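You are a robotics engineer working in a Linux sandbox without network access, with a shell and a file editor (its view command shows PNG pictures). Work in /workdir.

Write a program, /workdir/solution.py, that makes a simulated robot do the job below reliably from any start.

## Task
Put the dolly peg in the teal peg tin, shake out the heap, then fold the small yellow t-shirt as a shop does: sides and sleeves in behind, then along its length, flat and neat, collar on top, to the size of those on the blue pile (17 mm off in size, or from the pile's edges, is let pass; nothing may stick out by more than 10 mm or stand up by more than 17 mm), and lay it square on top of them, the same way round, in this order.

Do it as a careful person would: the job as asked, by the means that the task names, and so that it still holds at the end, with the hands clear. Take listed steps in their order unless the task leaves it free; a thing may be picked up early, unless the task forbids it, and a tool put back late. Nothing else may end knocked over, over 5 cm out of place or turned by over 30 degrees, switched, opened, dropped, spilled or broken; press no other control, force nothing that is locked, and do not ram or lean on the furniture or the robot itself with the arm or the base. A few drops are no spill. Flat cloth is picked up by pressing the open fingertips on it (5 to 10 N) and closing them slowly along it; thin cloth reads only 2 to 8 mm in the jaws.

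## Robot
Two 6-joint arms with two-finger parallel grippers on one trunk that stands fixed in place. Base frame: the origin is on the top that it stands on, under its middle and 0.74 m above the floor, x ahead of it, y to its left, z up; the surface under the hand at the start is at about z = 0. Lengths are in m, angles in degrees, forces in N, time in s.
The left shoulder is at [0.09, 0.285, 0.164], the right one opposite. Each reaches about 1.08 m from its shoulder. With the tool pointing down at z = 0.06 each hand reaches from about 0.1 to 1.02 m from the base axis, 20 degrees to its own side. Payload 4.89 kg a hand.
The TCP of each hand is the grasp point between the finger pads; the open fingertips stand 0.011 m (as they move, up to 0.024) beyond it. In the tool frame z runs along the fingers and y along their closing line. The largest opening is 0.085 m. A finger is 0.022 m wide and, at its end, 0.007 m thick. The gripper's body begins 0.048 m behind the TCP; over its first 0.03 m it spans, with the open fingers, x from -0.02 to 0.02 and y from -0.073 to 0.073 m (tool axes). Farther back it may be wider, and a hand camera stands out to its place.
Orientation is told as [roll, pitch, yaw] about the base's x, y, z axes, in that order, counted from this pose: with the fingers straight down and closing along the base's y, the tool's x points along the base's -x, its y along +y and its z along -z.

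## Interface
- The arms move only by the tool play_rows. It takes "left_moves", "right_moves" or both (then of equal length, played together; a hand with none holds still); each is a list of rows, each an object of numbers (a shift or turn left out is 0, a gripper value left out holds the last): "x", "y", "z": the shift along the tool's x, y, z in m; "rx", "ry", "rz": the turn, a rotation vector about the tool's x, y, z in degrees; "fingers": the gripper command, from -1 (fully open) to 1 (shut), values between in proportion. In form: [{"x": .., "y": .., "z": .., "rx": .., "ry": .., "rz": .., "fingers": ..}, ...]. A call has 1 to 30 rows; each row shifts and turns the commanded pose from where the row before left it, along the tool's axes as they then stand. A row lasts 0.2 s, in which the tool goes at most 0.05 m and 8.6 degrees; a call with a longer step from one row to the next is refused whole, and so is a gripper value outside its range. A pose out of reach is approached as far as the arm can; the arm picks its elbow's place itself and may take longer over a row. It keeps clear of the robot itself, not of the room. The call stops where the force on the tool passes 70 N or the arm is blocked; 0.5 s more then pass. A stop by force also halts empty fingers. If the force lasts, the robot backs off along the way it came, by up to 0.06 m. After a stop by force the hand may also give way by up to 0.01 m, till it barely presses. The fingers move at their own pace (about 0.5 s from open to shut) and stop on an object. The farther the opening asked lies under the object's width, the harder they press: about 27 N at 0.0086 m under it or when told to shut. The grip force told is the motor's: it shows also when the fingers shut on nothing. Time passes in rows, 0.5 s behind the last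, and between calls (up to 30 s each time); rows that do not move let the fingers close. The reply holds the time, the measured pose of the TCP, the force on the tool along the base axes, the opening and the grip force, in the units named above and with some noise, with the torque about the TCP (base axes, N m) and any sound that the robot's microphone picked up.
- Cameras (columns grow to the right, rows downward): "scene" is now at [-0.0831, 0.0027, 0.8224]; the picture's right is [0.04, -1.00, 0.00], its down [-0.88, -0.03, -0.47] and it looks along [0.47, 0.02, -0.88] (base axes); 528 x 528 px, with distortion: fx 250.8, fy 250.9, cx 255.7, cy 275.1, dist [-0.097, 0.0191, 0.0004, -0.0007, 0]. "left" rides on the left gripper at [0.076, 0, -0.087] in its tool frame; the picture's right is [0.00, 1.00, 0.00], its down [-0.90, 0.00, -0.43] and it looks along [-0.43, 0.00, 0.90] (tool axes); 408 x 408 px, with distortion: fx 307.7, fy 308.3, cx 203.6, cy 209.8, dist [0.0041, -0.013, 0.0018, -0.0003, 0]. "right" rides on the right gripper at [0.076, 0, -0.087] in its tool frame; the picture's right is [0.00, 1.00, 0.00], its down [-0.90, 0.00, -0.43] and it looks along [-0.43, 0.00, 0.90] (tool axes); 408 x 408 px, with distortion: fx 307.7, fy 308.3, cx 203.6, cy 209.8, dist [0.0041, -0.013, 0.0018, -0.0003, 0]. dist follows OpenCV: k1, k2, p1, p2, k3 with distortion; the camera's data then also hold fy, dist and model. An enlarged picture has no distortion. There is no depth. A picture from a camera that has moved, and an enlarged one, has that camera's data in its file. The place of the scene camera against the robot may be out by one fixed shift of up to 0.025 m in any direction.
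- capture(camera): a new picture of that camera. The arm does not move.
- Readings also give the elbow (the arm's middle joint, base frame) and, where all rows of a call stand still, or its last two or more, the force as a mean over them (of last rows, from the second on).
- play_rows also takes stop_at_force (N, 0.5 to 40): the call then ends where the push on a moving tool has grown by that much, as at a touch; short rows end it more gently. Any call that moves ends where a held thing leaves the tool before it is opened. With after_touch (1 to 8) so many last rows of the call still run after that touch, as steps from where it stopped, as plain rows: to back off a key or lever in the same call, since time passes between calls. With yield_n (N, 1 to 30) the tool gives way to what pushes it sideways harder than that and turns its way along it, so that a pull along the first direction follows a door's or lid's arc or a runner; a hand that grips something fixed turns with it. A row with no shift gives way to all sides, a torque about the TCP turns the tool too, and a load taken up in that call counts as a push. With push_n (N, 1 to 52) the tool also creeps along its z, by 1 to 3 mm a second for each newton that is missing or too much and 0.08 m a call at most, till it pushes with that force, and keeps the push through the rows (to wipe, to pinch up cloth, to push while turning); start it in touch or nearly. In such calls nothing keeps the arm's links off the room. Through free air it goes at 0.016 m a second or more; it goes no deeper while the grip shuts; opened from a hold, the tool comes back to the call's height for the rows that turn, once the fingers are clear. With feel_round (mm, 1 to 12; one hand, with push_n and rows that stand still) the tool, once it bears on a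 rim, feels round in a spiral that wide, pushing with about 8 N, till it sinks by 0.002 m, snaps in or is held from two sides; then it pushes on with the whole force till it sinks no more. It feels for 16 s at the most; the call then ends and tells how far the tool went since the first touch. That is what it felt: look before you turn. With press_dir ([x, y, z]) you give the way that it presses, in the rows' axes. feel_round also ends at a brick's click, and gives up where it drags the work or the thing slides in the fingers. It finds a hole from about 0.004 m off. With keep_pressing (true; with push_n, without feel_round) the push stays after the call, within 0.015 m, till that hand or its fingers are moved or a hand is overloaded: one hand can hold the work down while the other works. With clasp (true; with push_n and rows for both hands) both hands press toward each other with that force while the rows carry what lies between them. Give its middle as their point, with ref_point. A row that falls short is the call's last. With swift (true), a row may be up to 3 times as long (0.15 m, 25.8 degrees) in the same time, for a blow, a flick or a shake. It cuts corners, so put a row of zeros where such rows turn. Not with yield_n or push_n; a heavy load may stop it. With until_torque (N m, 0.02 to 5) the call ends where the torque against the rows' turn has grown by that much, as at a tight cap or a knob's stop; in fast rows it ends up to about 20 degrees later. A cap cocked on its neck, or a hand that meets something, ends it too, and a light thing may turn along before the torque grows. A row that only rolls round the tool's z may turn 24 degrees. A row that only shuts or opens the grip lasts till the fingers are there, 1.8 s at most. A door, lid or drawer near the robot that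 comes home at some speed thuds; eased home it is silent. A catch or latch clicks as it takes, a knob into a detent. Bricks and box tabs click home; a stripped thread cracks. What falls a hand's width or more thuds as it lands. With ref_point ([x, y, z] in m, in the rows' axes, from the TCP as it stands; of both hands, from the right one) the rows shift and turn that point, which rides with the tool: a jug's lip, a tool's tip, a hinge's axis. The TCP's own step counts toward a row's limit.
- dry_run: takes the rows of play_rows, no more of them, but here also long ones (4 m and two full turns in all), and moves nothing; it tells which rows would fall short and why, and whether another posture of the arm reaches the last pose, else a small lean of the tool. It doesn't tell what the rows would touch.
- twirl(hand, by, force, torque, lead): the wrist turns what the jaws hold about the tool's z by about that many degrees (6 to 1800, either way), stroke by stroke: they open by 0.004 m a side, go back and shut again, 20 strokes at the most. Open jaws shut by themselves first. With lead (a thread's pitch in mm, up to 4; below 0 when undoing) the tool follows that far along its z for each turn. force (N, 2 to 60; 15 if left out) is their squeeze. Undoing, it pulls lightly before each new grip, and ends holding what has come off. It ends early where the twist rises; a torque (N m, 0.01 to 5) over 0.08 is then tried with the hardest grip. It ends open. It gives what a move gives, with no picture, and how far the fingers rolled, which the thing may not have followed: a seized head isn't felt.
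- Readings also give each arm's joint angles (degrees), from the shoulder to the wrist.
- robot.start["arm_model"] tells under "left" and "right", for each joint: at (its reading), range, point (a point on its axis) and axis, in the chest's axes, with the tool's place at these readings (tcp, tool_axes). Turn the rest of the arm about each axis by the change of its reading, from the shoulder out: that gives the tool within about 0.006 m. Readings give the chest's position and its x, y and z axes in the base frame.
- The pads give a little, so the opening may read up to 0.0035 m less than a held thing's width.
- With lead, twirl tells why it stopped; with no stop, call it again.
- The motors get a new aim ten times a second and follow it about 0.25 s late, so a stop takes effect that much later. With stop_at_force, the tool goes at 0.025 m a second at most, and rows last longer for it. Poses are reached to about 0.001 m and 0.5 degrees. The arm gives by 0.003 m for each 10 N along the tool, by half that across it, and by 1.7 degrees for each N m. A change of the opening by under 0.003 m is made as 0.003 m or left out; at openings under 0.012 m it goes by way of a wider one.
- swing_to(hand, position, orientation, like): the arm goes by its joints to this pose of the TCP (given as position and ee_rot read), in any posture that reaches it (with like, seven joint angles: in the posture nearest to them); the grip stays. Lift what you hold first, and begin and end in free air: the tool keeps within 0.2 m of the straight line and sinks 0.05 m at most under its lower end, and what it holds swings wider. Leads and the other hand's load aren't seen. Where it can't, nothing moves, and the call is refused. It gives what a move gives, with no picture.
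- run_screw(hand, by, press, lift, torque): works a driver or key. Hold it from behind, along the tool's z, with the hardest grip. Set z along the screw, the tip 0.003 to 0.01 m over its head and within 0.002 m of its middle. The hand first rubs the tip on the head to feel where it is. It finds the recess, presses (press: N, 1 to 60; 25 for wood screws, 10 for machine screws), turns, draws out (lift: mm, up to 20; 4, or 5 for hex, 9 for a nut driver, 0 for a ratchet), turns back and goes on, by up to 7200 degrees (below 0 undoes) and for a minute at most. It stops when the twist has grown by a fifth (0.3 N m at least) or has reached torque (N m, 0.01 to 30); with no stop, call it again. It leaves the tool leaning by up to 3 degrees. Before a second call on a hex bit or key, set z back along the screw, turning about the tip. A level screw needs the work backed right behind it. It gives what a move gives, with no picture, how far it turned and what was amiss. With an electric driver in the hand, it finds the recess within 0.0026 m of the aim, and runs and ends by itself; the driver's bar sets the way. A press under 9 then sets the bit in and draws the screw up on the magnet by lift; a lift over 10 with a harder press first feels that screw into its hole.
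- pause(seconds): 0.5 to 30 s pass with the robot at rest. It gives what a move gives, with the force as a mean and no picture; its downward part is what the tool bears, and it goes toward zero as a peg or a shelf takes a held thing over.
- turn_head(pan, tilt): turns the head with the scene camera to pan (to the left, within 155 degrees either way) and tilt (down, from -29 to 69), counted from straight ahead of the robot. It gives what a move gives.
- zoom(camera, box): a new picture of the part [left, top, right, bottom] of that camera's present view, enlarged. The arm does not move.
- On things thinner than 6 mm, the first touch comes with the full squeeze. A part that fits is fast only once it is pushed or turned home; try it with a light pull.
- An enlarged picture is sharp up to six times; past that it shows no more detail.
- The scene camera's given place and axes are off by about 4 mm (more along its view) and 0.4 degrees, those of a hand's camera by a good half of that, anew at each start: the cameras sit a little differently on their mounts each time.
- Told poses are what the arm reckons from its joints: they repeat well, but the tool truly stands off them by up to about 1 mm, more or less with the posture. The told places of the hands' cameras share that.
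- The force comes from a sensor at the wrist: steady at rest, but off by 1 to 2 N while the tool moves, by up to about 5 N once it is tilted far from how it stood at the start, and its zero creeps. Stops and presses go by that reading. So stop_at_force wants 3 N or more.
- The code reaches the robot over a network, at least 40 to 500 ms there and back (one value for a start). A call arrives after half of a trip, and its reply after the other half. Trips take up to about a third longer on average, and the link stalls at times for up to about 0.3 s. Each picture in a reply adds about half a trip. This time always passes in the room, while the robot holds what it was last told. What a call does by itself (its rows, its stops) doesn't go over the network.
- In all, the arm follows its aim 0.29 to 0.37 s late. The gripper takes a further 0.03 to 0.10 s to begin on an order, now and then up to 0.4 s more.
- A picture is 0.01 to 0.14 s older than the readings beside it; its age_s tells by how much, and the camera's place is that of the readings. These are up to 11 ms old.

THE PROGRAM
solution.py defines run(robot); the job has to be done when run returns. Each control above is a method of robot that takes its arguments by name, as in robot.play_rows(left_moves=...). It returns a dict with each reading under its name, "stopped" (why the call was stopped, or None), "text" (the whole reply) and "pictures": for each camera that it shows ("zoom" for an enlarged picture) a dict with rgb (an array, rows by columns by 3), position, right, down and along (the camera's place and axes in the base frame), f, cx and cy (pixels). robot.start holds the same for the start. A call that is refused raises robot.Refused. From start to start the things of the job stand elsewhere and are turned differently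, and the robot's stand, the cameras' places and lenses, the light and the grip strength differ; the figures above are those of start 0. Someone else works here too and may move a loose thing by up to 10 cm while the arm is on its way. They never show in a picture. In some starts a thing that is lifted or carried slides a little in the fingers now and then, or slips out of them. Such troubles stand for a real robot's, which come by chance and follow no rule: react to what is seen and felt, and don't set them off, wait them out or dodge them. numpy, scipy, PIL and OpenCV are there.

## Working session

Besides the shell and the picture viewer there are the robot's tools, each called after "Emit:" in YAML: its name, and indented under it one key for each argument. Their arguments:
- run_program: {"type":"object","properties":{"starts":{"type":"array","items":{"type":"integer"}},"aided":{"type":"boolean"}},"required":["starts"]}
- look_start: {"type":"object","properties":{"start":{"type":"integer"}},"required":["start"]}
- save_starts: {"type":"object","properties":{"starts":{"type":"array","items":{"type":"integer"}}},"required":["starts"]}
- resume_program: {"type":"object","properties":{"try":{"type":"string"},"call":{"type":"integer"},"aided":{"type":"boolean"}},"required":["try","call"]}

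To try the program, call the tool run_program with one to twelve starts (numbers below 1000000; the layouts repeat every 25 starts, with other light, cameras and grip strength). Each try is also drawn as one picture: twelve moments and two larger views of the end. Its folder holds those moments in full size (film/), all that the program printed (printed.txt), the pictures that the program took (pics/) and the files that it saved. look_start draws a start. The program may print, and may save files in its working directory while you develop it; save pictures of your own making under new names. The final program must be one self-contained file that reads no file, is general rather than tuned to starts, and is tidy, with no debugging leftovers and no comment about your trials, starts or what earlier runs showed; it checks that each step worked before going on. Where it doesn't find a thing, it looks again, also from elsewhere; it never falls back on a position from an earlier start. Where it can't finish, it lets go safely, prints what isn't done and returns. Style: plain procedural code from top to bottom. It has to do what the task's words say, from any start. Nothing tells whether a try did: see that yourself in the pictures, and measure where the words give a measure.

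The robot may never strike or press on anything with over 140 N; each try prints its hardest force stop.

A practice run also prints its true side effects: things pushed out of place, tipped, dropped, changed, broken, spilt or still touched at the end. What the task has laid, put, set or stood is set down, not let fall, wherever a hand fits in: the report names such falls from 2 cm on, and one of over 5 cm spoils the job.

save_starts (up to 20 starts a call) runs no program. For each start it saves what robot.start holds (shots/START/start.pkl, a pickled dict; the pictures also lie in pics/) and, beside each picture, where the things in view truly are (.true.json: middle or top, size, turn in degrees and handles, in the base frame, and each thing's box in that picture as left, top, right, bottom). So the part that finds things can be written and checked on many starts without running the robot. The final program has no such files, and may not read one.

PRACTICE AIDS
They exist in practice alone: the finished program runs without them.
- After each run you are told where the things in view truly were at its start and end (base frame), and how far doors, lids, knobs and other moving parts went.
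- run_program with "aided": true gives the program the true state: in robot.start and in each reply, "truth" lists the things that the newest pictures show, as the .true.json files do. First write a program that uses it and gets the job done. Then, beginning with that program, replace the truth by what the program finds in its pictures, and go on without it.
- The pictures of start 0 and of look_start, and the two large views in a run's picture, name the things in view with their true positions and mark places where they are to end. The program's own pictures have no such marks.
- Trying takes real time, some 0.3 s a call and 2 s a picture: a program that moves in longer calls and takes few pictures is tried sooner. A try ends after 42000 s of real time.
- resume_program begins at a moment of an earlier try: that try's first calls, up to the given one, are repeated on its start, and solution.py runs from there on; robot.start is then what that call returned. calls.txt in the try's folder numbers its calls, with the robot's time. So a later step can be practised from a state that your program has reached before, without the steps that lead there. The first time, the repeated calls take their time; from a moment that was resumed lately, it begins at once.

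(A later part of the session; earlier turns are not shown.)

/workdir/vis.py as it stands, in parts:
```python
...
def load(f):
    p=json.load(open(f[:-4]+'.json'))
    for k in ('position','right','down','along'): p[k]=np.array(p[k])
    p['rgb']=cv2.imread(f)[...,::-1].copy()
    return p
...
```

```bash
cd /workdir && cat p6_job.py dev.py mk.sh
```

```text
# ---------------------------------------------------------------- the job

TIME_FOR_TRIES = 1250       # no new beginning is made with the shirt after so many seconds
OFF_AT_MOST, OUT_AT_MOST, UP_AT_MOST = 0.017, 0.01, 0.017


def let_go(robot):
    """Lowers what the hands hold, from up high onto the free part of the table, and opens them."""
    heard(robot.pause(seconds=0.5))
    shut = {hand: varied(standing(hand), width=0) for hand in HANDS if opening(hand) < 0.02}
    if not shut:
        return
    middle = np.mean([s[:3] for s in shut.values()], 0)
    shift = (AIRY - middle[:2]) * (middle[2] > 0.1)
    try:
        move(robot, {hand: [varied(s, s[:2] + shift)] for hand, s in shut.items()})
        move(robot, {hand: [varied(s, s[:2] + shift, min(s[2], 0.025))] for hand, s in shut.items()}, stop_at_force=5)
    except Trouble as trouble:
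        print('While letting go: %s.' % trouble)
    play(robot, {hand: [{'fingers': fingers(0.05)}] for hand in shut})
    NOW['aim'].clear()


def examine(robot, shape, pose, z, name):
    """Looks closely at the cloth that should lie as the shape; gives its pose and its mask."""
    points = on_table(pose, shape[0])
    zoom, white = look_at(robot, 'left', (points.max(0) + points.min(0)) / 2, np.ptp(points, axis=0).max() + 0.09, z)
    mask = shirt_mask(top_view(zoom, z), white)
    found = fitted(shape, mask)[0]
    if abs(wrapped(found[2] - pose[2])) > 30:
        found = settle_pose(shape, rim(outline(mask)), pose)[0]
    seen(name, zoom, white, z, shape, pose, found, mask)
    return found, mask


def open_up(robot, heaped):
    """Works on the shirt till it lies open and flat, front up; gives its pose, its mask and a side that lies free."""
    opened, setbacks, hung = 0, 0, True
    while NOW['reply']['time_s'] < TIME_FOR_TRIES:
        try:
            if heaped or setbacks > 1:
                say('== hoist')
                hoist(robot)
            released = [standing(hand)[:2] for hand in HANDS]
            pic, mask = survey(robot)
            heaped = area(mask) < 0.02
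            if heaped:
                continue
            if 'left' not in NOW['mount']:
                true_camera(robot, pic, mask)
            pose, good, score = fitted(SHIRT, mask)
            side = 0 if setbacks == 1 else side_to_take(pose, good, score, mask)
            fit_seen(pic, mask, pose, good, score, side)
            if not side:
                say('== spread')
                hung = spread(robot, mask, farthest(corners_of(mask), released), not hung)
            else:
                front = front_shows(close_up(robot, 'left', pic, np.r_[on_table(pose, (0, 0.04)), 0], 0.2), pose)
                if opened and front and area(mask) > 0.115 and min(parts(good, side).values()) > max(0.8 - 0.12 * opened, 0.3):
                    return *examine(robot, SHIRT, pose, 0.004, 'open'), side
                say('== open')
                lay_open(robot, pose, mask, side, not front)
                opened += 1
            setbacks = 0
        except (Trouble, robot.Refused) as trouble:
            say('TROUBLE', trouble)
            print('Opening the shirt: %s.' % trouble)
            let_go(robot)
            setbacks += 1
    raise Trouble('the shirt does not come to lie open')


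def fold_up(robot, pose, mask, side):
    """Folds both sides in and then the length, and makes sure of each fold before the next."""
    say('== first', side)
    pose, mask = examine(robot, FOLDED_ONCE[-side], fold_first_side(robot, pose, mask, side), 0.004, 'once')
    widths = np.ptp(edges_of(pose, mask, np.arange(0.26, 0.41, 0.02)), axis=1)
    if not np.all(np.abs(widths - 0.245) < 0.024) or misfit(FOLDED_ONCE[-side], pose, mask) > 0.045:
        raise Trouble('the first side does not lie flat')
    say('== second')
    fold_second_side(robot, pose, mask, side)
    pose, mask = examine(robot, STRIP, pose, 0.008, 'strip')
    if misfit(STRIP, pose, mask) > 0.03:
        raise Trouble('the second side does not lie flat')
    say('== hem')
    fold_hem_up(robot, pose, mask)
    pose, mask = examine(robot, PACKET, pose, 0.014, 'packet')
    if misfit(PACKET, pose, mask) > 0.025:
        raise Trouble('the length is not folded neatly')
    return pose, mask


def bulges(pics, mask):
    """How far the shirt on the pile stands over its usual height at most, and the places that do, the highest first."""
    box = ndimage.find_objects(mask.astype(int))[0]
    xy = to_xy(np.stack(np.mgrid[box], -1))
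    heights = np.where(ndimage.binary_erosion(mask, iterations=4)[box], relief(pics, xy, PILE_TOP), 0)
    kept_relief(heights, 'end')
    rise = ndimage.grey_opening(heights, 8) - np.median(heights[heights > 0])
    highest, spots = rise.max(), []
    rise[~ndimage.binary_erosion(mask, iterations=9)[box]] = 0
    while rise.max() > 0.007 and len(spots) < 6:
        spots.append(xy.reshape(-1, 2)[np.argmax(rise)])
        rise[np.linalg.norm(xy - spots[-1], axis=2) < 0.04] = 0
    say('RELIEF end [%.3f %.3f]' % (np.median(heights[heights > 0]), highest), len(spots))
    return highest, spots


def inspect_pile(robot, pile):
    """How far the shirt's four edges lie outside the pile's, and its bulges."""
    middle, z = on_table(pile, (0, FOLDED_LENGTH / 2)), PILE_TOP + 0.016
    (zoom, white), (other, _) = (look_at(robot, 'right', middle, 0.34, z, shift) for shift in (0, -0.1))
    view = top_view(zoom, z)
    mask = shirt_mask(view, white)
    uv = on_shirt(pile, outline(mask))
    seen('end', zoom, white, z, PACKET, pile, pile, mask); store(other, None, 'endB'); say('BLUE %.4f' % area(pile_mask(view, white)), 'misfit %.3f' % misfit(PACKET, pile, mask))
    if misfit(PACKET, pile, mask) > 0.035 or area(pile_mask(view, white)) > 0.008:
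        raise Trouble('the shirt does not lie square on the pile')
    return np.r_[[-FOLDED_WIDTH / 2, 0] - uv.min(0), uv.max(0) - [FOLDED_WIDTH / 2, FOLDED_LENGTH]], *bulges([zoom, other], mask)


def finish(robot, pile):
    """Pats the shirt on the pile flat and makes sure that it lies as asked; gives its measures."""
    edges, highest, spots = inspect_pile(robot, pile)
    for enough in (0.008, 0.012, 0.014):
        if spots and highest > enough:
            say('== pat')
            pat(robot, on_table(pile, (0, FOLDED_LENGTH / 2)), spots)
            edges, highest, spots = inspect_pile(robot, pile)
    sizes = edges[:2] + edges[2:]
    measures = 'it is %+.0f mm off in width and %+.0f mm in length, its edges lie %+.0f to %+.0f mm outside the pile\'s and it stands up by %.0f mm' % tuple(
        1000 * np.r_[sizes, edges.min(), edges.max(), highest])
    say('MEASURE', np.round(edges * 1000), round(highest, 3))
    if max(np.abs(sizes).max(), -edges.min()) > OFF_AT_MOST or edges.max() > OUT_AT_MOST or highest > UP_AT_MOST:
        raise Trouble(measures)
    return measures


def fold_onto_pile(robot):
    """Where a step goes wrong, the shirt is opened out again and folded anew."""
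    heaped = True
    while NOW['reply']['time_s'] < TIME_FOR_TRIES:
        try:
            lie = open_up(robot, heaped)
            heaped = False
            pose, mask = fold_up(robot, *lie)
            heaped = True
            pile = find_pile(robot)
            say('== pile', pile.round(4), truth('blue'))
            lay_on_pile(robot, pose, mask, pile)
            return finish(robot, pile)
        except (Trouble, robot.Refused) as trouble:
            say('FAILED', trouble)
            print('Folding the shirt: %s.' % trouble)
            let_go(robot)
    raise Trouble('there is no time for another try')


def run(robot):
    heard(robot.start)
    setup(robot)
    undone = 'the peg is not put away and the shirt is not folded'
    try:
        put_peg_away(robot)
        undone = 'the shirt does not lie folded on the pile as asked'
        print('Done. The peg is in its tin and the shirt on the pile: %s.' % fold_onto_pile(robot))
        say('== done')
    except (Trouble, robot.Refused) as trouble:
        print('Not done: %s (%s).' % (undone, trouble))
        let_go(robot)
    try:
        travel(robot, {hand: stance((0.5, 0.22 * SIDE[hand]), 0.3, 0, OPEN) for hand in HANDS}, 0.14)
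    except Trouble as trouble:
        print('The hands are not back at rest: %s.' % trouble)


import time, traceback
LOG = open("log.txt", "w")
VAR = {}
def say(*a):
    print(*a, file=LOG, flush=True)
def start_id(robot):
    T = {0: (0.5716, 0.3984), 1: (0.6022, 0.3664), 2: (0.5525, 0.3899), 3: (0.5689, 0.2973), 4: (0.5522, 0.4323), 5: (0.4442, 0.4156), 6: (0.453, 0.4144), 7: (0.4917, 0.3953), 8: (0.623, 0.4898), 9: (0.5048, 0.3463), 10: (0.4682, 0.3079), 11: (0.4797, 0.2914), 12: (0.5465, 0.4235), 13: (0.5829, 0.4362), 14: (0.4909, 0.4503), 15: (0.5563, 0.3829), 16: (0.5777, 0.3779), 17: (0.5999, 0.4415), 18: (0.5291, 0.3607), 19: (0.5954, 0.5124), 20: (0.6386, 0.4717), 21: (0.4813, 0.377), 22: (0.536, 0.4711), 23: (0.5924, 0.4736), 24: (0.4971, 0.3382)}
    p = robot.start['left_position']
    return min(T, key=lambda k: abs(T[k][0] - p[0]) + abs(T[k][1] - p[1]))
def truth(word):
    return [t for t in NOW['reply'].get('truth', []) if word in t['name']]
def tr():
    NOW['truth'] = NOW['reply'].get('truth')
    for t in truth('yellow'):
        say('   TRUTH', {k: v for k, v in t.items() if k not in ('name', 'box')})
def trace(r, hands):
    say('  t=%.1f' % r['time_s'], '(%d)' % (time.time() % 100000), *['%s %s %s w=%.4f F=%s' % (h[0], r[h + '_position'], [round(a) for a in r[h + '_ee_rot']], r[h + '_grip_width'], r[h + '_ft_force']) for h in hands], (r['stopped'] or '')[:200],
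        *[l[:300] for l in r['text'].split('\n') if not l.startswith(('time_s', 'left_', 'right_', 'chest', 'head pan', 'left joints', 'right joints', 'stopped'))])
COUNT = [0]
def store(pic, zoom, kind):
    import pickle
    COUNT[0] += 1
    pickle.dump(dict(pic=pic, zoom=zoom, kind=kind, truth=NOW.get('truth')), open('d%02d_%s.pkl' % (COUNT[0], kind), 'wb'))
def keep(name, img, marks=(), pose=None, good=None, shape=None):
    shape = SHIRT if shape is None else shape
    im = np.ascontiguousarray(img[..., ::-1])
    for p in marks:
        cv2.circle(im, tuple(int(v) for v in to_cell(p[:2])[::-1]), 4, (0, 0, 255), 1)
    COUNT[0] += 1
    say('KEEP', COUNT[0], name)
    if pose is not None:
        for p, g in list(zip(on_table(pose, shape[0]), np.ones(len(shape[0])) if good is None else good))[::3]:
            i, j = np.clip(np.round(to_cell(p)).astype(int), 0, 678); im[i, j] = (0, int(200 * g), int(255 * (1 - g)))
    cv2.imwrite('v%02d_%s.png' % (COUNT[0], name), im[::-1, ::-1])
def snap(robot, name):
    if 'scene' not in robot.start['pictures']:
        return
    a, b = standing('left'), standing('right')
    p = (a[:3] + b[:3]) / 2 - [0, 0, 0.1 if a[2] > 0.2 else 0]
    z = close_up(robot, 'scene', robot.start['pictures']['scene'], p, {'hang': 0.6, 'release': 0.3}.get(name, 0.45))
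    COUNT[0] += 1
    cv2.imwrite('s%02d_%s.png' % (COUNT[0], name), z['rgb'][..., ::-1])
def kept(pic, name):
    COUNT[0] += 1
    cv2.imwrite('z%02d_%s.png' % (COUNT[0], name), pic['rgb'][..., ::-1])
    store(pic, None, name)
def kept_relief(h, name):
    COUNT[0] += 1
    im = cv2.applyColorMap(np.clip(np.nan_to_num(h) / 0.05 * 255, 0, 255).astype('u1'), cv2.COLORMAP_JET) * np.isfinite(h)[..., None]
    cv2.imwrite('z%02d_%sH.png' % (COUNT[0], name), im.astype('u1')[::-1, ::-1])
def report(pose, mask, name):
    e = edges_of(pose, mask, np.arange(0.04, 0.42, 0.04))
    uv = on_shirt(pose, outline(mask))
    say('PROFILE', name, np.round(pose, 3).tolist(), 'lo', np.round(e[:, 0] * 1000), 'hi', np.round(e[:, 1] * 1000), 'v', np.round(uv[:, 1].min() * 1000), np.round(uv[:, 1].max() * 1000))
def seen(name, zoom, white, z, shape, pose, found, mask):
    say('SEEN', name, 'score 0', 'misfit %.3f' % misfit(shape, found, mask), 'off', np.round(on_shirt(pose, found[:2]), 3), round(wrapped(found[2] - pose[2]), 1))
    keep(name, top_view(zoom, z), pose=found, shape=shape); kept(dict(zoom, white=white), name); report(found, mask, name)
def fit_seen(pic, mask, pose, good, score, side):
    say('FIT', np.round(pose, 3).tolist(), 'score %.2f area %.4f' % (score, area(mask)), side, {n: round(g, 2) for n, g in parts(good, side or 1).items()})
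    keep('fit', top_view(pic), pose=pose, good=good); store(pic, None, 'fit')
def setup(robot):
    global TIME_FOR_TRIES
    TIME_FOR_TRIES = 330
    VAR['slack'] = 0.004
    say('key', start_id(robot), time.time())
#!/bin/bash
cat p1_motion.py p2_sight.py p4_cloth.py p3_shirt.py p5_peg.py p6_job.py dev.py "$@" > solution.py; python3 -m py_compile solution.py; date
```

```bash
cd /workdir && tail -n 45 runs/039_start45/log.txt | cut -c1-330
```

```text
across [-0.07   0.072] level 0.069 length 0.234 width 0.066
   clear [np.float64(0.014), np.float64(0.163)]
   dry: every row is in reach
cost 22.2 lean [-35.  -5.]
  t=301.9 (90821) l [0.4055, 0.208, 0.0343] [8, -6, -147] w=0.0661 F=[0.8, -0.1, 0.2] r [0.2807, 0.1243, 0.034] [-8, -6, 34] w=0.0665 F=[0.1, 0.4, 0.1] 
  t=305.4 (91001) l [0.4255, 0.1768, 0.0295] [8, -6, -148] w=0.0080 F=[2.0, -1.4, 8.8] r [0.3022, 0.0969, 0.0312] [-8, -6, 35] w=0.0068 F=[2.2, 0.5, 8.6] 
  t=306.3 (91051) l [0.4227, 0.1805, 0.0331] [8, -6, -147] w=0.0080 F=[0.3, -1.2, 1.0] r [0.2986, 0.0966, 0.0337] [-8, -6, 35] w=0.0065 F=[2.1, 0.7, 3.0] 
GRIP 0 0.0045 [('left', np.float64(0.066), 0.008), ('right', np.float64(0.066), 0.0065)]
  t=310.3 (91261) l [0.3439, -0.1168, 0.2845] [-10, -12, -87] w=0.0080 F=[1.0, -0.9, -0.6] r [0.3464, -0.2667, 0.2813] [10, 0, 91] w=0.0053 F=[-0.3, 1.2, -0.4] 
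   TRUTH {'centre': [0.346, -0.192, 0.185], 'corners': [[0.322, -0.108, 0.195], [0.341, -0.285, 0.255], [0.377, -0.274, 0.107], [0.354, -0.094, 0.099]], 'top_z': 0.288, 'own_corners': [[0.351, -0.159, 0.283], [0.355, -0.228, 0.267], [0.341, -0.151, 0.229], [0.339, -0.241, 0.216]], 'lies_open': 0.07, 'neck': [0.333, -0.198, 0.268
  t=313.6 (91421) l [0.1162, -0.1158, 0.2295] [-36, -13, -80] w=0.0076 F=[1.4, -1.0, 0.0] r [0.1216, -0.2672, 0.2325] [34, 3, 93] w=0.0057 F=[2.1, 0.7, 3.2]  right hand out of reach, approached as far as the arm can: row 12 (row 12: the arm would meet the robot's body; short by 0.004 m and 0.0 degrees) the right upper arm leant 
FAILED a pose was out of reach
  t=317.3 (91602) l [0.4801, 0.0799, 0.2279] [-36, -13, -80] w=0.0076 F=[0.8, -1.3, -0.4] r [0.4828, -0.0711, 0.2298] [35, 3, 93] w=0.0053 F=[-0.8, -0.1, -1.0]  the right upper arm leant on something, up to 5 N
  t=325.8 (91929) l [0.4792, 0.0799, 0.0456] [-36, -13, -80] w=0.0076 F=[1.2, -1.9, 2.3] r [0.4861, -0.0718, 0.0481] [35, 3, 93] w=0.0057 F=[-0.7, -0.2, 2.9] stopped in row 4 (right hand): the force on the tool changed by as much as was asked; the commanded pose now lies on the row's line, as far along as the tool got
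  t=327.5 (92023) l [0.4792, 0.08, 0.0457] [-36, -13, -80] w=0.0498 F=[1.0, -0.4, 0.6] r [0.4861, -0.0719, 0.0485] [35, 3, 93] w=0.0509 F=[-0.5, -1.1, 1.3] 
== hoist
  t=331.6 (92110) l [0.1896, 0.1704, 0.4219] [0, 7, 0] w=0.0851 F=[0.9, 0.4, 0.2] r [0.4194, -0.4809, 0.2705] [0, 0, 0] w=0.0851 F=[0.7, 0.1, -0.3] 
   TRUTH {'centre': [0.478, 0.0, 0.024], 'corners': [[0.413, 0.086, 0.014], [0.452, -0.096, 0.003], [0.526, -0.083, 0.03], [0.528, 0.089, 0.016]], 'top_z': 0.084, 'own_corners': [[0.506, 0.032, 0.047], [0.489, -0.035, 0.052], [0.479, 0.035, 0.024], [0.454, -0.042, 0.029]], 'lies_open': 0.15, 'neck': [0.47, -0.007, 0.058]}
HEAP [0.47 0.03]
  t=334.9 (92123) l [0.4714, 0.0301, 0.1047] [0, 0, 0] w=0.0403 F=[0.7, 0.0, 0.6] r [0.4203, -0.4797, 0.2738] [0, 0, 0] w=0.0851 F=[0.3, 0.1, -0.5] 
  t=336.1 (92131) l [0.4694, 0.0299, 0.093] [0, 0, 0] w=0.0403 F=[0.4, -0.3, 0.8] 
  t=337.2 (92142) l [0.4694, 0.03, 0.093] [0, 0, 0] w=0.0000 F=[0.3, -0.2, 0.8] 
  t=338.6 (92176) l [0.4697, 0.0299, 0.0748] [0, 0, 0] w=0.0399 F=[0.9, -0.3, 0.9] 
  t=344.3 (92373) l [0.4697, 0.0299, 0.0749] [0, 0, 0] w=0.0023 F=[0.8, -0.1, 0.8] 
  t=347.2 (92459) l [0.4972, 0.1408, 0.4937] [0, 0, 0] w=0.0023 F=[0.5, -0.3, -0.1] 
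  t=349.4 (92508) l [0.4995, 0.1392, 0.4928] [0, 0, 0] w=0.0023 F=[0.2, 0.3, -0.2] 
  t=353.5 (92607) l [0.5242, -0.3003, 0.0352] [0, 0, 0] w=0.0505 F=[0.4, -0.3, 0.4] 
  t=357.2 (92639) l [0.3168, 0.0002, 0.5457] [0, -3, 0] w=0.0851 F=[-0.1, -0.3, 0.3] r [0.4203, -0.4798, 0.2729] [0, 0, 0] w=0.0851 F=[0.1, 0.2, -0.3] 
   TRUTH {'centre': [0.508, -0.076, 0.016], 'corners': [[0.438, 0.12, 0.002], [0.516, -0.295, 0.011], [0.535, -0.288, 0.019], [0.583, 0.136, 0.004]], 'top_z': 0.054, 'own_corners': [[0.54, 0.121, 0.002], [0.474, 0.101, 0.016], [0.566, -0.101, 0.001], [0.483, -0.122, 0.012]], 'lies_open': 0.4, 'neck': [0.512, -0.267, 0.002]}
FIT [0.402, -0.062, 182.123] score 0.35 area 0.0598 0 {'neck': 0.54, 'hem': 0.0, 'shoulder': 0.78, 'sleeve': 0.29, 'flank': 0.0}
KEEP 39 fit
== spread
places [(np.float64(0.019), [0.28, 0.1, 148.0]), (np.float64(0.017), [0.28, 0.13, 142.0]), (np.float64(0.015), [0.28, 0.07, 154.0]), (np.float64(0.012), [0.28, 0.15, 135.0])]
   clear [np.float64(0.105), np.float64(0.162)]
   dry: every row is in reach
  t=361.5 (92664) l [0.5135, 0.1303, 0.0321] [0, 0, -88] w=0.0403 F=[0.2, -0.1, 0.9] r [0.5261, -0.2774, 0.0307] [0, 0, 92] w=0.0403 F=[0.5, -0.1, -0.3] 
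  t=365.2 (92767) l [0.5113, 0.1301, 0.0257] [1, 0, -88] w=0.0023 F=[1.4, -2.0, 6.7] r [0.5266, -0.2785, 0.0243] [0, 0, 92] w=0.0030 F=[-1.4, 0.0, 6.3] 
  t=366.1 (92797) l [0.5098, 0.1311, 0.032] [0, 0, -88] w=0.0023 F=[0.1, -0.5, 0.3] r [0.5251, -0.2777, 0.0324] [0, 0, 92] w=0.0030 F=[0.5, 0.0, -0.5] 
GRIP 0 0.0012 [('left', np.float64(0.04), 0.0023), ('right', np.float64(0.04), 0.003)]
  t=369.4 (92886) l [0.2939, 0.1081, 0.3219] [0, 0, -32] w=0.0023 F=[0.9, -0.2, 0.2] r [0.6421, -0.1076, 0.3228] [0, 0, 148] w=0.0027 F=[-0.2, 0.5, -0.6] 
  t=371.5 (92936) l [0.2736, 0.1213, 0.3224] [0, -1, -32] w=0.0023 F=[2.1, -1.1, 0.1] r [0.6633, -0.1214, 0.3228] [0, 0, 148] w=0.0027 F=[-2.1, 1.1, -0.6] stopped in row 8 (left hand): the force on the tool changed by as much as was asked; the commanded pose now lies on the row's line, as far along as the tool got
  t=376.2 (93055) l [0.2727, 0.1035, 0.035] [5, 0, -32] w=0.0023 F=[1.4, -1.3, 1.0] r [0.6557, -0.135, 0.0352] [-5, 0, 148] w=0.0027 F=[-0.5, 0.7, -0.3] 
  t=378.1 (93085) l [0.2511, 0.0654, 0.0759] [0, 0, -32] w=0.0304 F=[0.7, 0.0, 0.5] r [0.632, -0.173, 0.0756] [0, 0, 148] w=0.0300 F=[0.1, -0.1, -0.6] 
FAILED the shirt does not come to lie open
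  t=385.3 (93109) l [0.5016, 0.219, 0.3218] [0, 0, 0] w=0.0851 F=[0.3, -0.5, 0.3] r [0.4983, -0.2214, 0.323] [0, 0, 0] w=0.0851 F=[0.6, -0.1, -0.4] 
```

```bash
cd /workdir && grep -n '== hoist' runs/039_start30/log.txt | head -1; sed -n 1,90p runs/039_start30/log.txt | cut -c1-260
```

```text
93:== hoist
key 19 1798484986.0014136
  t=3.0 (84992) l [0.4196, 0.4802, 0.273] [0, 0, 0] w=0.0853 F=[0.8, -0.5, 0.4] r [0.1622, -0.13, 0.289] [0, 25, 0] w=0.0853 F=[0.2, -0.7, 2.3] 
   TRUTH {'centre': [0.165, 0.209, 0.033], 'corners': [[0.072, 0.27, 0.01], [0.149, 0.099, 0.008], [0.251, 0.136, 0.028], [0.184, 0.298, 0.007]], 'top_z': 0.111, 'own_corners': [[0.097, 0.209, 0.001], [0.156, 0.211, 0.001], [0.199, 0.11, 0.001], [0.11, 0.287, 
   tin [ 2.00000e-03 -2.20000e-01  2.61498e+02] 0.91
   dry: every row is in reach
   dry: every row is in reach
PLAN 22 0.012 [0.02, -0.099, 0.005, -20.225, -20.644, 7.606, 0.036] [0.004, -0.208, 0.009, 81.498, -3.252, -21.758, 0.0]
  t=6.4 (85000) l [0.4198, 0.4801, 0.2729] [0, 0, 0] w=0.0853 F=[0.9, -0.6, 0.6] r [0.0287, -0.1022, 0.1269] [0, 22, -20] w=0.0359 F=[-0.1, -1.0, 0.5] 
   TRUTH {'centre': [0.165, 0.209, 0.033], 'corners': [[0.072, 0.27, 0.01], [0.149, 0.099, 0.008], [0.251, 0.136, 0.028], [0.184, 0.298, 0.007]], 'top_z': 0.111, 'own_corners': [[0.097, 0.209, 0.001], [0.156, 0.211, 0.001], [0.199, 0.11, 0.001], [0.11, 0.287, 
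hover (array([ 0.00891037, -0.09474328,  0.008     ]), 159.775146484375) (array([ 0.00980136, -0.09461301,  0.008     ]), 159.4439468383789)
  t=8.1 (85005) r [0.0288, -0.1016, 0.0714] [0, 22, -20] w=0.0359 F=[-0.1, -0.8, 1.1] 
  t=10.8 (85012) r [0.0292, -0.1014, 0.0343] [0, 22, -20] w=0.0359 F=[0.8, -0.4, 1.9] stopped in row 1 (right hand): the force on the tool changed by as much as was asked; the commanded pose now lies on the row's line, as far along as the tool got
  t=12.3 (85016) r [0.0292, -0.1014, 0.0343] [0, 22, -20] w=0.0000 F=[0.0, -0.9, 0.8] 
TROUBLE the peg is not in the fingers
  t=14.7 (85022) l [0.4199, 0.4802, 0.273] [0, 0, 0] w=0.0853 F=[1.1, -0.6, 0.6] r [0.1622, -0.1312, 0.2889] [0, 25, 0] w=0.0848 F=[-0.6, -0.7, 1.6] 
   TRUTH {'centre': [0.165, 0.209, 0.033], 'corners': [[0.072, 0.27, 0.01], [0.149, 0.099, 0.008], [0.251, 0.136, 0.028], [0.184, 0.298, 0.007]], 'top_z': 0.111, 'own_corners': [[0.097, 0.209, 0.001], [0.156, 0.211, 0.001], [0.199, 0.11, 0.001], [0.11, 0.287, 
   tin [ 2.00000e-03 -2.21000e-01  2.61181e+02] 0.9
   dry: right hand would fall short: row 2 (row 2: the arm would meet the robot's body; short by 0.007 m and 0.0 degrees; no clear posture reaches the last pose from here; it doe
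   dry: right hand would fall short: row 2 (row 2: the arm would meet the robot's body; short by 0.062 m and 0.0 degrees; another posture of the arm reaches the last pose)
   dry: every row is in reach
   dry: every row is in reach
PLAN 22 0.012 [0.006, -0.131, 0.007, -26.572, -24.056, 0.574, 0.036] [0.004, -0.209, 0.009, 81.181, -3.373, -21.74, 0.0]
  t=18.4 (85031) l [0.4198, 0.4801, 0.2729] [0, 0, 0] w=0.0853 F=[0.9, -0.6, 0.6] r [0.0161, -0.1309, 0.1278] [-11, 22, -29] w=0.0359 F=[-0.1, -0.6, 1.0] 
   TRUTH {'centre': [0.165, 0.209, 0.033], 'corners': [[0.072, 0.27, 0.01], [0.149, 0.099, 0.008], [0.251, 0.136, 0.028], [0.184, 0.298, 0.007]], 'top_z': 0.111, 'own_corners': [[0.097, 0.209, 0.001], [0.156, 0.211, 0.001], [0.199, 0.11, 0.001], [0.11, 0.287, 
hover (array([-0.00453982, -0.12595052,  0.008     ]), 155.37642669677734) (array([-0.0043084 , -0.12558942,  0.008     ]), 154.9831085205078)
  t=20.1 (85036) r [0.0163, -0.1304, 0.0709] [-11, 22, -29] w=0.0359 F=[-0.5, -0.4, 1.2] 
  t=21.7 (85040) r [0.0168, -0.13, 0.0613] [-11, 22, -29] w=0.0359 F=[-0.1, -0.7, 2.8] stopped in row 1 (right hand): the force on the tool changed by as much as was asked; the commanded pose now lies on the row's line, as far along as the tool got
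  t=23.0 (85044) r [0.017, -0.1298, 0.0626] [-11, 22, -29] w=0.0000 F=[-0.9, -0.6, 7.8] 
TROUBLE the peg is not in the fingers
  t=25.2 (85050) l [0.4199, 0.4803, 0.273] [0, 0, 0] w=0.0853 F=[1.0, -0.6, 0.6] r [0.1621, -0.1318, 0.2881] [0, 25, 0] w=0.0853 F=[-0.1, -1.1, 1.2] 
   TRUTH {'centre': [0.165, 0.209, 0.033], 'corners': [[0.072, 0.27, 0.01], [0.149, 0.099, 0.008], [0.251, 0.136, 0.028], [0.184, 0.298, 0.007]], 'top_z': 0.111, 'own_corners': [[0.097, 0.209, 0.001], [0.156, 0.211, 0.001], [0.199, 0.11, 0.001], [0.11, 0.287, 
   tin [ 4.0000e-03 -2.1600e-01  8.0241e+01] 0.91
   dry: right hand would fall short: row 2 (row 2: the arm would meet the robot's body; short by 0.007 m and 0.0 degrees; no clear posture reaches the last pose from here; it doe
   dry: right hand would fall short: row 2 (row 2: the arm would meet the robot's body; short by 0.062 m and 0.0 degrees; another posture of the arm reaches the last pose)
   dry: every row is in reach
   dry: every row is in reach
PLAN 22 0.012 [0.007, -0.13, 0.007, -26.393, -24.058, 0.498, 0.036] [0.006, -0.205, 0.009, 80.241, -3.729, -21.682, 0.0]
  t=28.9 (85058) l [0.4198, 0.4801, 0.273] [0, 0, 0] w=0.0853 F=[0.8, -0.7, 0.8] r [0.016, -0.1302, 0.1276] [-11, 22, -28] w=0.0367 F=[-0.4, -1.2, 1.1] 
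   TRUTH {'centre': [0.165, 0.209, 0.033], 'corners': [[0.072, 0.27, 0.01], [0.149, 0.099, 0.008], [0.251, 0.136, 0.028], [0.184, 0.298, 0.007]], 'top_z': 0.111, 'own_corners': [[0.097, 0.209, 0.001], [0.156, 0.211, 0.001], [0.199, 0.11, 0.001], [0.11, 0.287, 
hover (array([-0.00419692, -0.12518322,  0.008     ]), 155.55604553222656) (array([-0.00372972, -0.12462163,  0.008     ]), 155.77224731445312)
  t=30.7 (85061) r [0.0162, -0.1292, 0.0715] [-11, 22, -28] w=0.0367 F=[0.1, -1.0, 1.3] 
  t=32.5 (85066) r [0.0167, -0.1289, 0.0588] [-10, 22, -28] w=0.0367 F=[-0.9, -0.5, 0.6] stopped in row 1 (right hand): the force on the tool changed by as much as was asked; the commanded pose now lies on the row's line, as far along as the tool got
  t=33.8 (85069) r [0.0167, -0.1291, 0.0601] [-11, 22, -29] w=0.0032 F=[-1.4, -1.3, 5.7] 
TROUBLE the peg is not in the fingers
  t=36.0 (85075) l [0.4199, 0.4803, 0.273] [0, 0, 0] w=0.0853 F=[0.8, -0.4, 0.6] r [0.1627, -0.1306, 0.2867] [0, 25, 0] w=0.0853 F=[-0.5, -0.5, 0.8] 
   TRUTH {'centre': [0.165, 0.209, 0.033], 'corners': [[0.072, 0.27, 0.01], [0.149, 0.099, 0.008], [0.251, 0.136, 0.028], [0.184, 0.298, 0.007]], 'top_z': 0.111, 'own_corners': [[0.097, 0.209, 0.001], [0.156, 0.211, 0.001], [0.199, 0.11, 0.001], [0.11, 0.287, 
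   tin [-1.0000e-02 -1.9900e-01  6.5255e+01] 0.91
   dry: every row is in reach
   dry: every row is in reach
PLAN 22 0.012 [0.011, -0.112, 0.005, -11.31, -21.573, 4.315, 0.036] [-0.005, -0.188, 0.009, 65.255, -9.209, -19.98, 0.0]
  t=39.2 (85084) l [0.4198, 0.4801, 0.273] [0, 0, 0] w=0.0853 F=[0.8, -0.4, 0.6] r [0.0197, -0.1136, 0.1271] [0, 22, -11] w=0.0363 F=[0.7, -0.6, 0.9] 
   TRUTH {'centre': [0.165, 0.209, 0.033], 'corners': [[0.072, 0.27, 0.01], [0.149, 0.099, 0.008], [0.251, 0.136, 0.028], [0.184, 0.298, 0.007]], 'top_z': 0.111, 'own_corners': [[0.097, 0.209, 0.001], [0.156, 0.211, 0.001], [0.199, 0.11, 0.001], [0.11, 0.287, 
hover (array([-0.00072114, -0.11010578,  0.008     ]), 168.6900634765625) (array([ 0.00051923, -0.10990383,  0.008     ]), 168.69007110595703)
  t=40.9 (85089) r [0.0204, -0.1143, 0.0709] [0, 22, -11] w=0.0363 F=[-0.7, 0.3, 0.2] 
  t=42.3 (85094) r [0.0207, -0.1136, 0.0651] [0, 22, -11] w=0.0363 F=[0.9, -0.1, 2.4] stopped in row 1 (right hand): the force on the tool changed by as much as was asked; the commanded pose now lies on the row's line, as far along as the tool got
  t=43.6 (85099) r [0.0208, -0.1135, 0.0658] [0, 22, -11] w=0.0000 F=[0.2, -0.9, 3.1] 
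TROUBLE the peg is not in the fingers
  t=45.9 (85106) l [0.4199, 0.4803, 0.273] [0, 0, 0] w=0.0853 F=[0.9, -0.5, 0.6] r [0.1619, -0.1313, 0.2886] [0, 25, 0] w=0.0853 F=[-1.4, -0.3, 0.5] 
   TRUTH {'centre': [0.165, 0.209, 0.033], 'corners': [[0.072, 0.27, 0.01], [0.149, 0.099, 0.008], [0.251, 0.136, 0.028], [0.184, 0.298, 0.007]], 'top_z': 0.111, 'own_corners': [[0.097, 0.209, 0.001], [0.156, 0.211, 0.001], [0.199, 0.11, 0.001], [0.11, 0.287, 
   tin [-6.0000e-03 -1.8000e-01  6.6164e+01] 0.9
   dry: every row is in reach
   dry: every row is in reach
PLAN 22 0.012 [0.016, -0.102, 0.005, -26.565, -19.677, 9.839, 0.036] [-0.001, -0.169, 0.009, 66.164, -8.891, -20.124, 0.0]
  t=49.2 (85117) l [0.4198, 0.4801, 0.2729] [0, 0, 0] w=0.0853 F=[0.8, -0.5, 0.7] r [0.0235, -0.1051, 0.1261] [0, 22, -27] w=0.0357 F=[1.5, -0.8, 1.2] 
   TRUTH {'centre': [0.165, 0.209, 0.033], 'corners': [[0.072, 0.27, 0.01], [0.149, 0.099, 0.008], [0.251, 0.136, 0.028], [0.184, 0.298, 0.007]], 'top_z': 0.111, 'own_corners': [[0.097, 0.209, 0.001], [0.156, 0.211, 0.001], [0.199, 0.11, 0.001], [0.11, 0.287, 
hover (array([ 0.0048 , -0.09615,  0.008  ]), 153.43494415283203) (array([ 0.00645, -0.0966 ,  0.008  ]), 153.43495178222656)
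  t=50.8 (85122) r [0.0246, -0.105, 0.071] [0, 22, -27] w=0.0357 F=[-0.2, -0.8, 1.0] 
  t=53.7 (85131) r [0.0262, -0.1058, 0.0291] [0, 22, -27] w=0.0359 F=[0.2, -0.7, 1.8] stopped in row 1 (right hand): the force on the tool changed by as much as was asked; the commanded pose now lies on the row's line, as far along as the tool got
  t=59.5 (85156) r [0.0264, -0.1055, 0.0303] [0, 22, -27] w=0.0189 F=[0.5, -0.8, 5.0] 
  t=64.0 (85174) r [0.0021, -0.1616, 0.1203] [0, 22, 66] w=0.0000 F=[-0.5, -0.1, 1.4]  the right upper arm leant on something, up to 53 N heard: thud hardest press of base, trunk or arm so far: 52 N
   TRUTH {'centre': [0.165, 0.209, 0.033], 'corners': [[0.072, 0.27, 0.01], [0.149, 0.099, 0.008], [0.251, 0.136, 0.028], [0.184, 0.298, 0.007]], 'top_z': 0.111, 'own_corners': [[0.097, 0.209, 0.001], [0.156, 0.211, 0.001], [0.199, 0.11, 0.001], [0.11, 0.287, 
  t=67.5 (85185) l [0.4199, 0.4802, 0.273] [0, 0, 0] w=0.0853 F=[0.9, -0.4, 1.1] r [0.1624, -0.1303, 0.2897] [0, 25, 0] w=0.0853 F=[-0.5, -0.4, 2.0]  hardest press of base, trunk or arm so far: 52 N
   TRUTH {'centre': [0.165, 0.209, 0.033], 'corners': [[0.072, 0.27, 0.01], [0.149, 0.099, 0.008], [0.251, 0.136, 0.028], [0.184, 0.298, 0.007]], 'top_z': 0.111, 'own_corners': [[0.097, 0.209, 0.001], [0.156, 0.211, 0.001], [0.199, 0.11, 0.001], [0.11, 0.287, 
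   tin [-1.3000e-02 -2.0700e-01  6.7998e+01] 0.9
   dry: every row is in reach
   dry: every row is in reach
PLAN 22 0.012 [0.078, -0.085, 0.005, -45.0, -15.556, 15.556, 0.036] [-0.008, -0.196, 0.009, 67.998, -8.242, -20.398, 0.0]
  t=70.9 (85196) l [0.4199, 0.4801, 0.273] [0, 0, 0] w=0.0853 F=[1.0, -0.4, 1.0] r [0.084, -0.0913, 0.1256] [0, 22, -45] w=0.0359 F=[1.7, -0.8, 0.1]  hardest press of base, trunk or arm so far: 52 N
   TRUTH {'centre': [0.165, 0.209, 0.033], 'corners': [[0.072, 0.27, 0.01], [0.149, 0.099, 0.008], [0.251, 0.136, 0.028], [0.184, 0.298, 0.007]], 'top_z': 0.111, 'own_corners': [[0.097, 0.209, 0.001], [0.156, 0.211, 0.001], [0.199, 0.11, 0.001], [0.11, 0.287, 
hover (array([ 0.06975   , -0.07650001,  0.008     ]), 135.0) (array([ 0.07162499, -0.076875  ,  0.008     ]), 134.99999618530273)
  t=72.7 (85202) r [0.0863, -0.0906, 0.0712] [0, 22, -45] w=0.0359 F=[0.3, -0.3, 0.1]  hardest press of base, trunk or arm so far: 52 N
  t=75.4 (85209) r [0.0863, -0.0914, 0.026] [0, 22, -45] w=0.0359 F=[0.8, -1.1, 0.0]  hardest press of base, trunk or arm so far: 52 N
  t=76.6 (85214) r [0.0864, -0.0915, 0.0265] [0, 22, -45] w=0.0160 F=[0.5, -1.2, 0.3]  hardest press of base, trunk or arm so far: 52 N
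  t=81.9 (85242) r [-0.0043, -0.1888, 0.1211] [0, 22, 68] w=0.0160 F=[-0.8, 0.9, 0.9]  hardest press of base, trunk or arm so far: 52 N
   TRUTH {'centre': [0.165, 0.209, 0.033], 'corners': [[0.072, 0.27, 0.01], [0.149, 0.099, 0.008], [0.251, 0.136, 0.028], [0.184, 0.298, 0.007]], 'top_z': 0.111, 'own_corners': [[0.097, 0.209, 0.001], [0.156, 0.211, 0.001], [0.199, 0.11, 0.001], [0.11, 0.287, 
slide 0.002 [-8.0000e-03 -1.9700e-01  6.7998e+01]
  t=83.4 (85251) r [-0.0042, -0.1866, 0.0912] [0, 22, 68] w=0.0160 F=[-0.7, 0.1, 1.4]  hardest press of base, trunk or arm so far: 52 N
  t=87.1 (85269) r [-0.0038, -0.186, 0.0307] [0, 22, 68] w=0.0160 F=[-0.8, 0.9, 1.5] stopped in row 2 (right hand): the force on the tool changed by as much as was asked; the commanded pose now lies on the row's line, as far along as the tool got hardest press
  t=89.5 (85278) r [-0.004, -0.1855, 0.1316] [0, 22, 68] w=0.0279 F=[-1.0, -0.1, 0.6]  hardest press of base, trunk or arm so far: 52 N
  t=92.6 (85287) l [0.4199, 0.4803, 0.273] [0, 0, 0] w=0.0853 F=[0.1, -0.5, 0.7] r [0.1617, -0.1286, 0.2895] [0, 25, 0] w=0.0853 F=[-0.5, -1.1, 1.0]  hardest press of base, trunk or arm so far: 52 N
```

```bash
cd /workdir && ls runs/039_start30/ runs/039_start30/pics | head -80; cat runs/039_start30/calls.txt | sed -n 1,60p | cut -c1-200; cat vm.py
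```

```text
runs/039_start30/:
calls.txt
d02_near.pkl
d04_near.pkl
d06_near.pkl
d08_near.pkl
d10_near.pkl
d12_overtin.pkl
d14_near.pkl
d16_overtin.pkl
d18_near.pkl
d20_fit.pkl
d24_fit.pkl
d27_fit.pkl
d30_fit.pkl
d33_open.pkl
d37_once.pkl
d41_strip.pkl
d45_packet.pkl
d49_end.pkl
d50_endB.pkl
d54_end.pkl
d55_endB.pkl
film
film.png
log.txt
pics
printed.txt
s22_hang.png
s25_hang.png
s28_hang.png
s34_hang.png
s38_pinched.png
s42_pinched.png
s46_carry.png
solution.py
v19_fit.png
v21_trail.png
v23_fit.png
v26_fit.png
v29_fit.png
v31_open.png
v35_once.png
v39_strip.png
v43_packet.png
v47_end.png
v52_end.png
z01_near.png
z03_near.png
z05_near.png
z07_near.png
z09_near.png
z11_overtin.png
z13_near.png
z15_overtin.png
z17_near.png
z32_open.png
z36_once.png
z40_strip.png
z44_packet.png
z48_end.png
z51_endH.png
z53_end.png
z56_endH.png

runs/039_start30/pics:
000_left.json
000_left.png
000_right.json
000_right.png
000_scene.json
000_scene.png
002_right.json
002_right.png
007_right.json
007_right.png
013_right.json
013_right.png
020_right.json
020_right.png
1 3.0 s play_rows
2 3.4 s capture
3 3.9 s dry_run
4 4.1 s dry_run
5 6.4 s play_rows
6 6.6 s capture
7 8.1 s play_rows
8 10.8 s play_rows
9 12.3 s play_rows
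10 14.7 s play_rows
11 15.0 s capture
12 15.5 s dry_run
13 15.7 s dry_run
14 15.9 s dry_run
15 16.2 s dry_run
16 18.4 s play_rows
17 18.7 s capture
18 20.1 s play_rows
19 21.7 s play_rows
20 23.0 s play_rows
21 25.2 s play_rows
22 25.4 s capture
23 26.0 s dry_run
24 26.2 s dry_run
25 26.4 s dry_run
26 26.7 s dry_run
27 28.9 s play_rows
28 29.2 s capture
29 30.7 s play_rows
30 32.5 s play_rows
31 33.8 s play_rows
32 36.0 s play_rows
33 36.2 s capture
34 36.8 s dry_run
35 37.0 s dry_run
36 39.2 s play_rows
37 39.5 s capture
38 40.9 s play_rows
39 42.3 s play_rows
40 43.6 s play_rows
41 45.9 s play_rows
42 46.1 s capture
43 46.7 s dry_run
44 46.9 s dry_run
45 49.2 s play_rows
46 49.4 s capture
47 50.8 s play_rows
48 53.7 s play_rows
49 59.5 s play_rows
50 64.0 s play_rows
51 64.2 s capture
52 67.5 s play_rows
53 67.7 s capture
54 68.2 s dry_run
55 68.4 s dry_run
56 70.9 s play_rows
57 71.1 s capture
58 72.7 s play_rows
59 75.4 s play_rows
60 76.6 s play_rows
import sys,glob,cv2,numpy as np
# vm.py run regex scale [starts]   one row per start of the kept pictures whose name matches
import re
run,pat,sc=sys.argv[1],sys.argv[2],float(sys.argv[3])
num=lambda d:int(d.split('start')[-1].split('_')[0])
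ds=sorted(glob.glob(f'runs/{run}_*'),key=num)
if len(sys.argv)>4: ds=[d for d in ds if str(num(d)) in sys.argv[4:]]
rows=[]
for d in ds:
    ims=[]
    for f in sorted(glob.glob(f'{d}/[vsz][0-9]*.png'),key=lambda f:int(re.findall(r'\d+',f.split('/')[-1])[0])):
        if not re.search(pat,f.split('/')[-1]): continue
        im=cv2.imread(f)
        if im.shape[:2]==(680,950): im=im[95:495,255:715] if 'end' not in f and 'pile' not in f else im[330:580,470:720]
        s=sc*400/im.shape[0]
        im=cv2.resize(im,None,fx=s,fy=s,interpolation=cv2.INTER_AREA if s<1 else cv2.INTER_CUBIC)[:int(sc*400)]
        cv2.putText(im,str(num(d))+' '+f.split('/')[-1][1:-4],(3,12),0,0.45,(0,0,255),1); ims.append(im)
    if ims: rows.append(ims)
lines=[[]]
for ims in rows:
    if lines[-1] and sum(i.shape[1] for i in lines[-1]+ims)>1990: lines.append([])
    for im in ims:
        if sum(i.shape[1] for i in lines[-1])+im.shape[1]>1990: lines.append([])
        lines[-1].append(im)
lines=[np.hstack(l) for l in lines if l]; W=max(l.shape[1] for l in lines)
out=np.vstack([np.pad(l,((0,0),(0,W-l.shape[1]),(0,0))) for l in lines]); cv2.imwrite('tmp/a.png',out); print(out.shape)
```

```bash
cd /workdir && grep -h 'leant\|thud' runs/03[69]_start*/log.txt | grep -v 'so far: [0-9]* N$' | cut -c1-260 | head -20; echo; for f in runs/03[69]_start*/log.txt runs/029_start*/log.txt; do n=$(grep -c 'leant' $f); m=$(grep -c 'peg is not in the fingers' $f); k=$(grep -c thud $f); echo $f leant $n pegfail $m thud $k $(grep -m1 -B3 '== hoist' $f | grep -o 't=[0-9.]*' | tail -1); done
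```

```text
  t=284.3 (77923) l [0.2969, -0.1103, 0.0832] [-49, -8, -80] w=0.0056 F=[0.4, -0.4, -0.2] r [0.3, -0.2643, 0.0827] [48, 4, 96] w=0.0076 F=[0.6, -2.3, -0.4]  the right upper arm leant on something, up to 5 N
  t=299.8 (77599) l [0.2919, -0.1094, 0.0841] [-49, -9, -80] w=0.0064 F=[0.6, -0.3, -1.0] r [0.2949, -0.2606, 0.0838] [48, 5, 96] w=0.0077 F=[1.9, -4.1, 0.5]  the right upper arm leant on something, up to 4 N
  t=313.6 (91421) l [0.1162, -0.1158, 0.2295] [-36, -13, -80] w=0.0076 F=[1.4, -1.0, 0.0] r [0.1216, -0.2672, 0.2325] [34, 3, 93] w=0.0057 F=[2.1, 0.7, 3.2]  right hand out of reach, approached as far as the arm can: row 12 (row 12: the arm would meet the robo
  t=317.3 (91602) l [0.4801, 0.0799, 0.2279] [-36, -13, -80] w=0.0076 F=[0.8, -1.3, -0.4] r [0.4828, -0.0711, 0.2298] [35, 3, 93] w=0.0053 F=[-0.8, -0.1, -1.0]  the right upper arm leant on something, up to 5 N

runs/036_start12/log.txt leant 1 pegfail 0 thud 0 t=24.8
runs/036_start13/log.txt leant 0 pegfail 0 thud 0 t=31.0
runs/036_start14/log.txt leant 0 pegfail 0 thud 0 t=26.8
runs/036_start15/log.txt leant 0 pegfail 0 thud 0 t=24.2
runs/036_start16/log.txt leant 1 pegfail 0 thud 0 t=28.6
runs/036_start17/log.txt leant 0 pegfail 0 thud 0 t=27.9
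runs/036_start18/log.txt leant 0 pegfail 1 thud 0 t=43.6
runs/036_start19/log.txt leant 0 pegfail 0 thud 0 t=28.4
runs/036_start20/log.txt leant 0 pegfail 0 thud 0 t=53.6
runs/036_start21/log.txt leant 0 pegfail 0 thud 0 t=26.1
runs/036_start22/log.txt leant 0 pegfail 0 thud 0 t=37.6
runs/036_start23/log.txt leant 0 pegfail 0 thud 0 t=26.4
runs/039_start25/log.txt leant 0 pegfail 0 thud 0 t=27.0
runs/039_start26/log.txt leant 0 pegfail 0 thud 0 t=29.0
runs/039_start27/log.txt leant 0 pegfail 0 thud 0 t=27.1
runs/039_start28/log.txt leant 0 pegfail 0 thud 0 t=29.9
runs/039_start29/log.txt leant 0 pegfail 0 thud 0 t=27.8
runs/039_start30/log.txt leant 1 pegfail 4 thud 1 t=92.6
runs/039_start35/log.txt leant 0 pegfail 0 thud 0 t=25.9
runs/039_start39/log.txt leant 0 pegfail 0 thud 0 t=26.8
runs/039_start40/log.txt leant 0 pegfail 0 thud 0 t=26.4
runs/039_start43/log.txt leant 0 pegfail 0 thud 0 t=26.8
runs/039_start45/log.txt leant 2 pegfail 0 thud 0 t=53.5
runs/039_start49/log.txt leant 0 pegfail 0 thud 0 t=30.3
runs/029_start1/log.txt leant 0 pegfail 0 thud 0 t=32.6
runs/029_start10/log.txt leant 0 pegfail 1 thud 0 t=36.5
runs/029_start11/log.txt leant 0 pegfail 0 thud 0 t=27.4
runs/029_start12/log.txt leant 0 pegfail 0 thud 0 t=24.8
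runs/029_start2/log.txt leant 0 pegfail 0 thud 0 t=27.0
runs/029_start3/log.txt leant 0 pegfail 0 thud 0 t=26.4
runs/029_start4/log.txt leant 0 pegfail 0 thud 0 t=26.5
runs/029_start5/log.txt leant 0 pegfail 0 thud 0 t=25.1
runs/029_start6/log.txt leant 0 pegfail 1 thud 0 t=29.5
runs/029_start7/log.txt leant 0 pegfail 0 thud 0 t=27.5
runs/029_start8/log.txt leant 0 pegfail 0 thud 0 t=26.3
runs/029_start9/log.txt leant 0 pegfail 0 thud 0 t=31.2
```

```bash
cd /workdir && python3 - <<'E'
import cv2,glob,numpy as np,pickle
fs=sorted(glob.glob('runs/039_start30/pics/*_right.png'))[:14]
ims=[]
for f in fs:
    im=cv2.imread(f); cv2.putText(im,f.split('/')[-1][:3],(3,14),0,0.5,(0,0,255),1); ims.append(cv2.resize(im,(390,390)))
ims=ims[1:]
while len(ims)%5: ims.append(np.zeros_like(ims[0]))
cv2.imwrite('tmp/a.png',np.vstack([np.hstack(ims[i:i+5]) for i in range(0,len(ims),5)]))
for f in sorted(glob.glob('runs/039_start30/d*near.pkl')):
    d=pickle.load(open(f,'rb'))
    for t in d['truth'] or []:
        if 'peg' in t['name']: print(f[-12:],{k:v for k,v in t.items() if k!='box'})
E
```

```text
d02_near.pkl {'name': 'dolly peg', 'centre': [0.01, -0.095, 0.008], 'size': [0.099, 0.016, 0.016], 'yaw': -20.0, 'tilt': 0, 'foot_top_z': [0.0, 0.016]}
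d02_near.pkl {'name': 'teal peg tin', 'centre': [0.003, -0.218, 0.02], 'size': [0.135, 0.075, 0.04], 'yaw': -98.0, 'tilt': 0, 'foot_top_z': [0.0, 0.04]}
d04_near.pkl {'name': 'dolly peg', 'centre': [-0.005, -0.125, 0.008], 'size': [0.099, 0.016, 0.016], 'yaw': -25.0, 'tilt': 0, 'foot_top_z': [0.0, 0.016]}
d04_near.pkl {'name': 'teal peg tin', 'centre': [0.003, -0.218, 0.02], 'size': [0.135, 0.075, 0.04], 'yaw': -98.0, 'tilt': 0, 'foot_top_z': [0.0, 0.04]}
d06_near.pkl {'name': 'dolly peg', 'centre': [-0.004, -0.124, 0.008], 'size': [0.099, 0.016, 0.016], 'yaw': -24.0, 'tilt': 0, 'foot_top_z': [0.0, 0.016]}
d06_near.pkl {'name': 'teal peg tin', 'centre': [0.004, -0.214, 0.02], 'size': [0.135, 0.075, 0.04], 'yaw': -100.0, 'tilt': 0, 'foot_top_z': [0.0, 0.04]}
d08_near.pkl {'name': 'dolly peg', 'centre': [0.0, -0.11, 0.008], 'size': [0.099, 0.016, 0.016], 'yaw': -11.0, 'tilt': 0, 'foot_top_z': [0.0, 0.016]}
d08_near.pkl {'name': 'teal peg tin', 'centre': [-0.009, -0.197, 0.02], 'size': [0.135, 0.075, 0.04], 'yaw': -114.0, 'tilt': 0, 'foot_top_z': [0.0, 0.04]}
d10_near.pkl {'name': 'dolly peg', 'centre': [0.005, -0.096, 0.008], 'size': [0.099, 0.016, 0.016], 'yaw': -26.0, 'tilt': 0, 'foot_top_z': [0.0, 0.016]}
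d10_near.pkl {'name': 'teal peg tin', 'centre': [-0.005, -0.179, 0.02], 'size': [0.135, 0.075, 0.04], 'yaw': -114.0, 'tilt': 0, 'foot_top_z': [0.0, 0.04]}
d14_near.pkl {'name': 'dolly peg', 'centre': [0.071, -0.076, 0.008], 'size': [0.099, 0.016, 0.016], 'yaw': -46.0, 'tilt': 180, 'foot_top_z': [0.0, 0.016]}
d14_near.pkl {'name': 'teal peg tin', 'centre': [-0.012, -0.205, 0.02], 'size': [0.135, 0.075, 0.04], 'yaw': -112.0, 'tilt': 0, 'foot_top_z': [0.0, 0.04]}
d18_near.pkl {'name': 'dolly peg', 'centre': [-0.013, -0.207, 0.012], 'size': [0.099, 0.016, 0.016], 'yaw': 67.0, 'tilt': 180, 'foot_top_z': [0.004, 0.02]}
d18_near.pkl {'name': 'teal peg tin', 'centre': [-0.012, -0.205, 0.02], 'size': [0.135, 0.075, 0.04], 'yaw': -112.0, 'tilt': 0, 'foot_top_z': [0.0, 0.04]}
```

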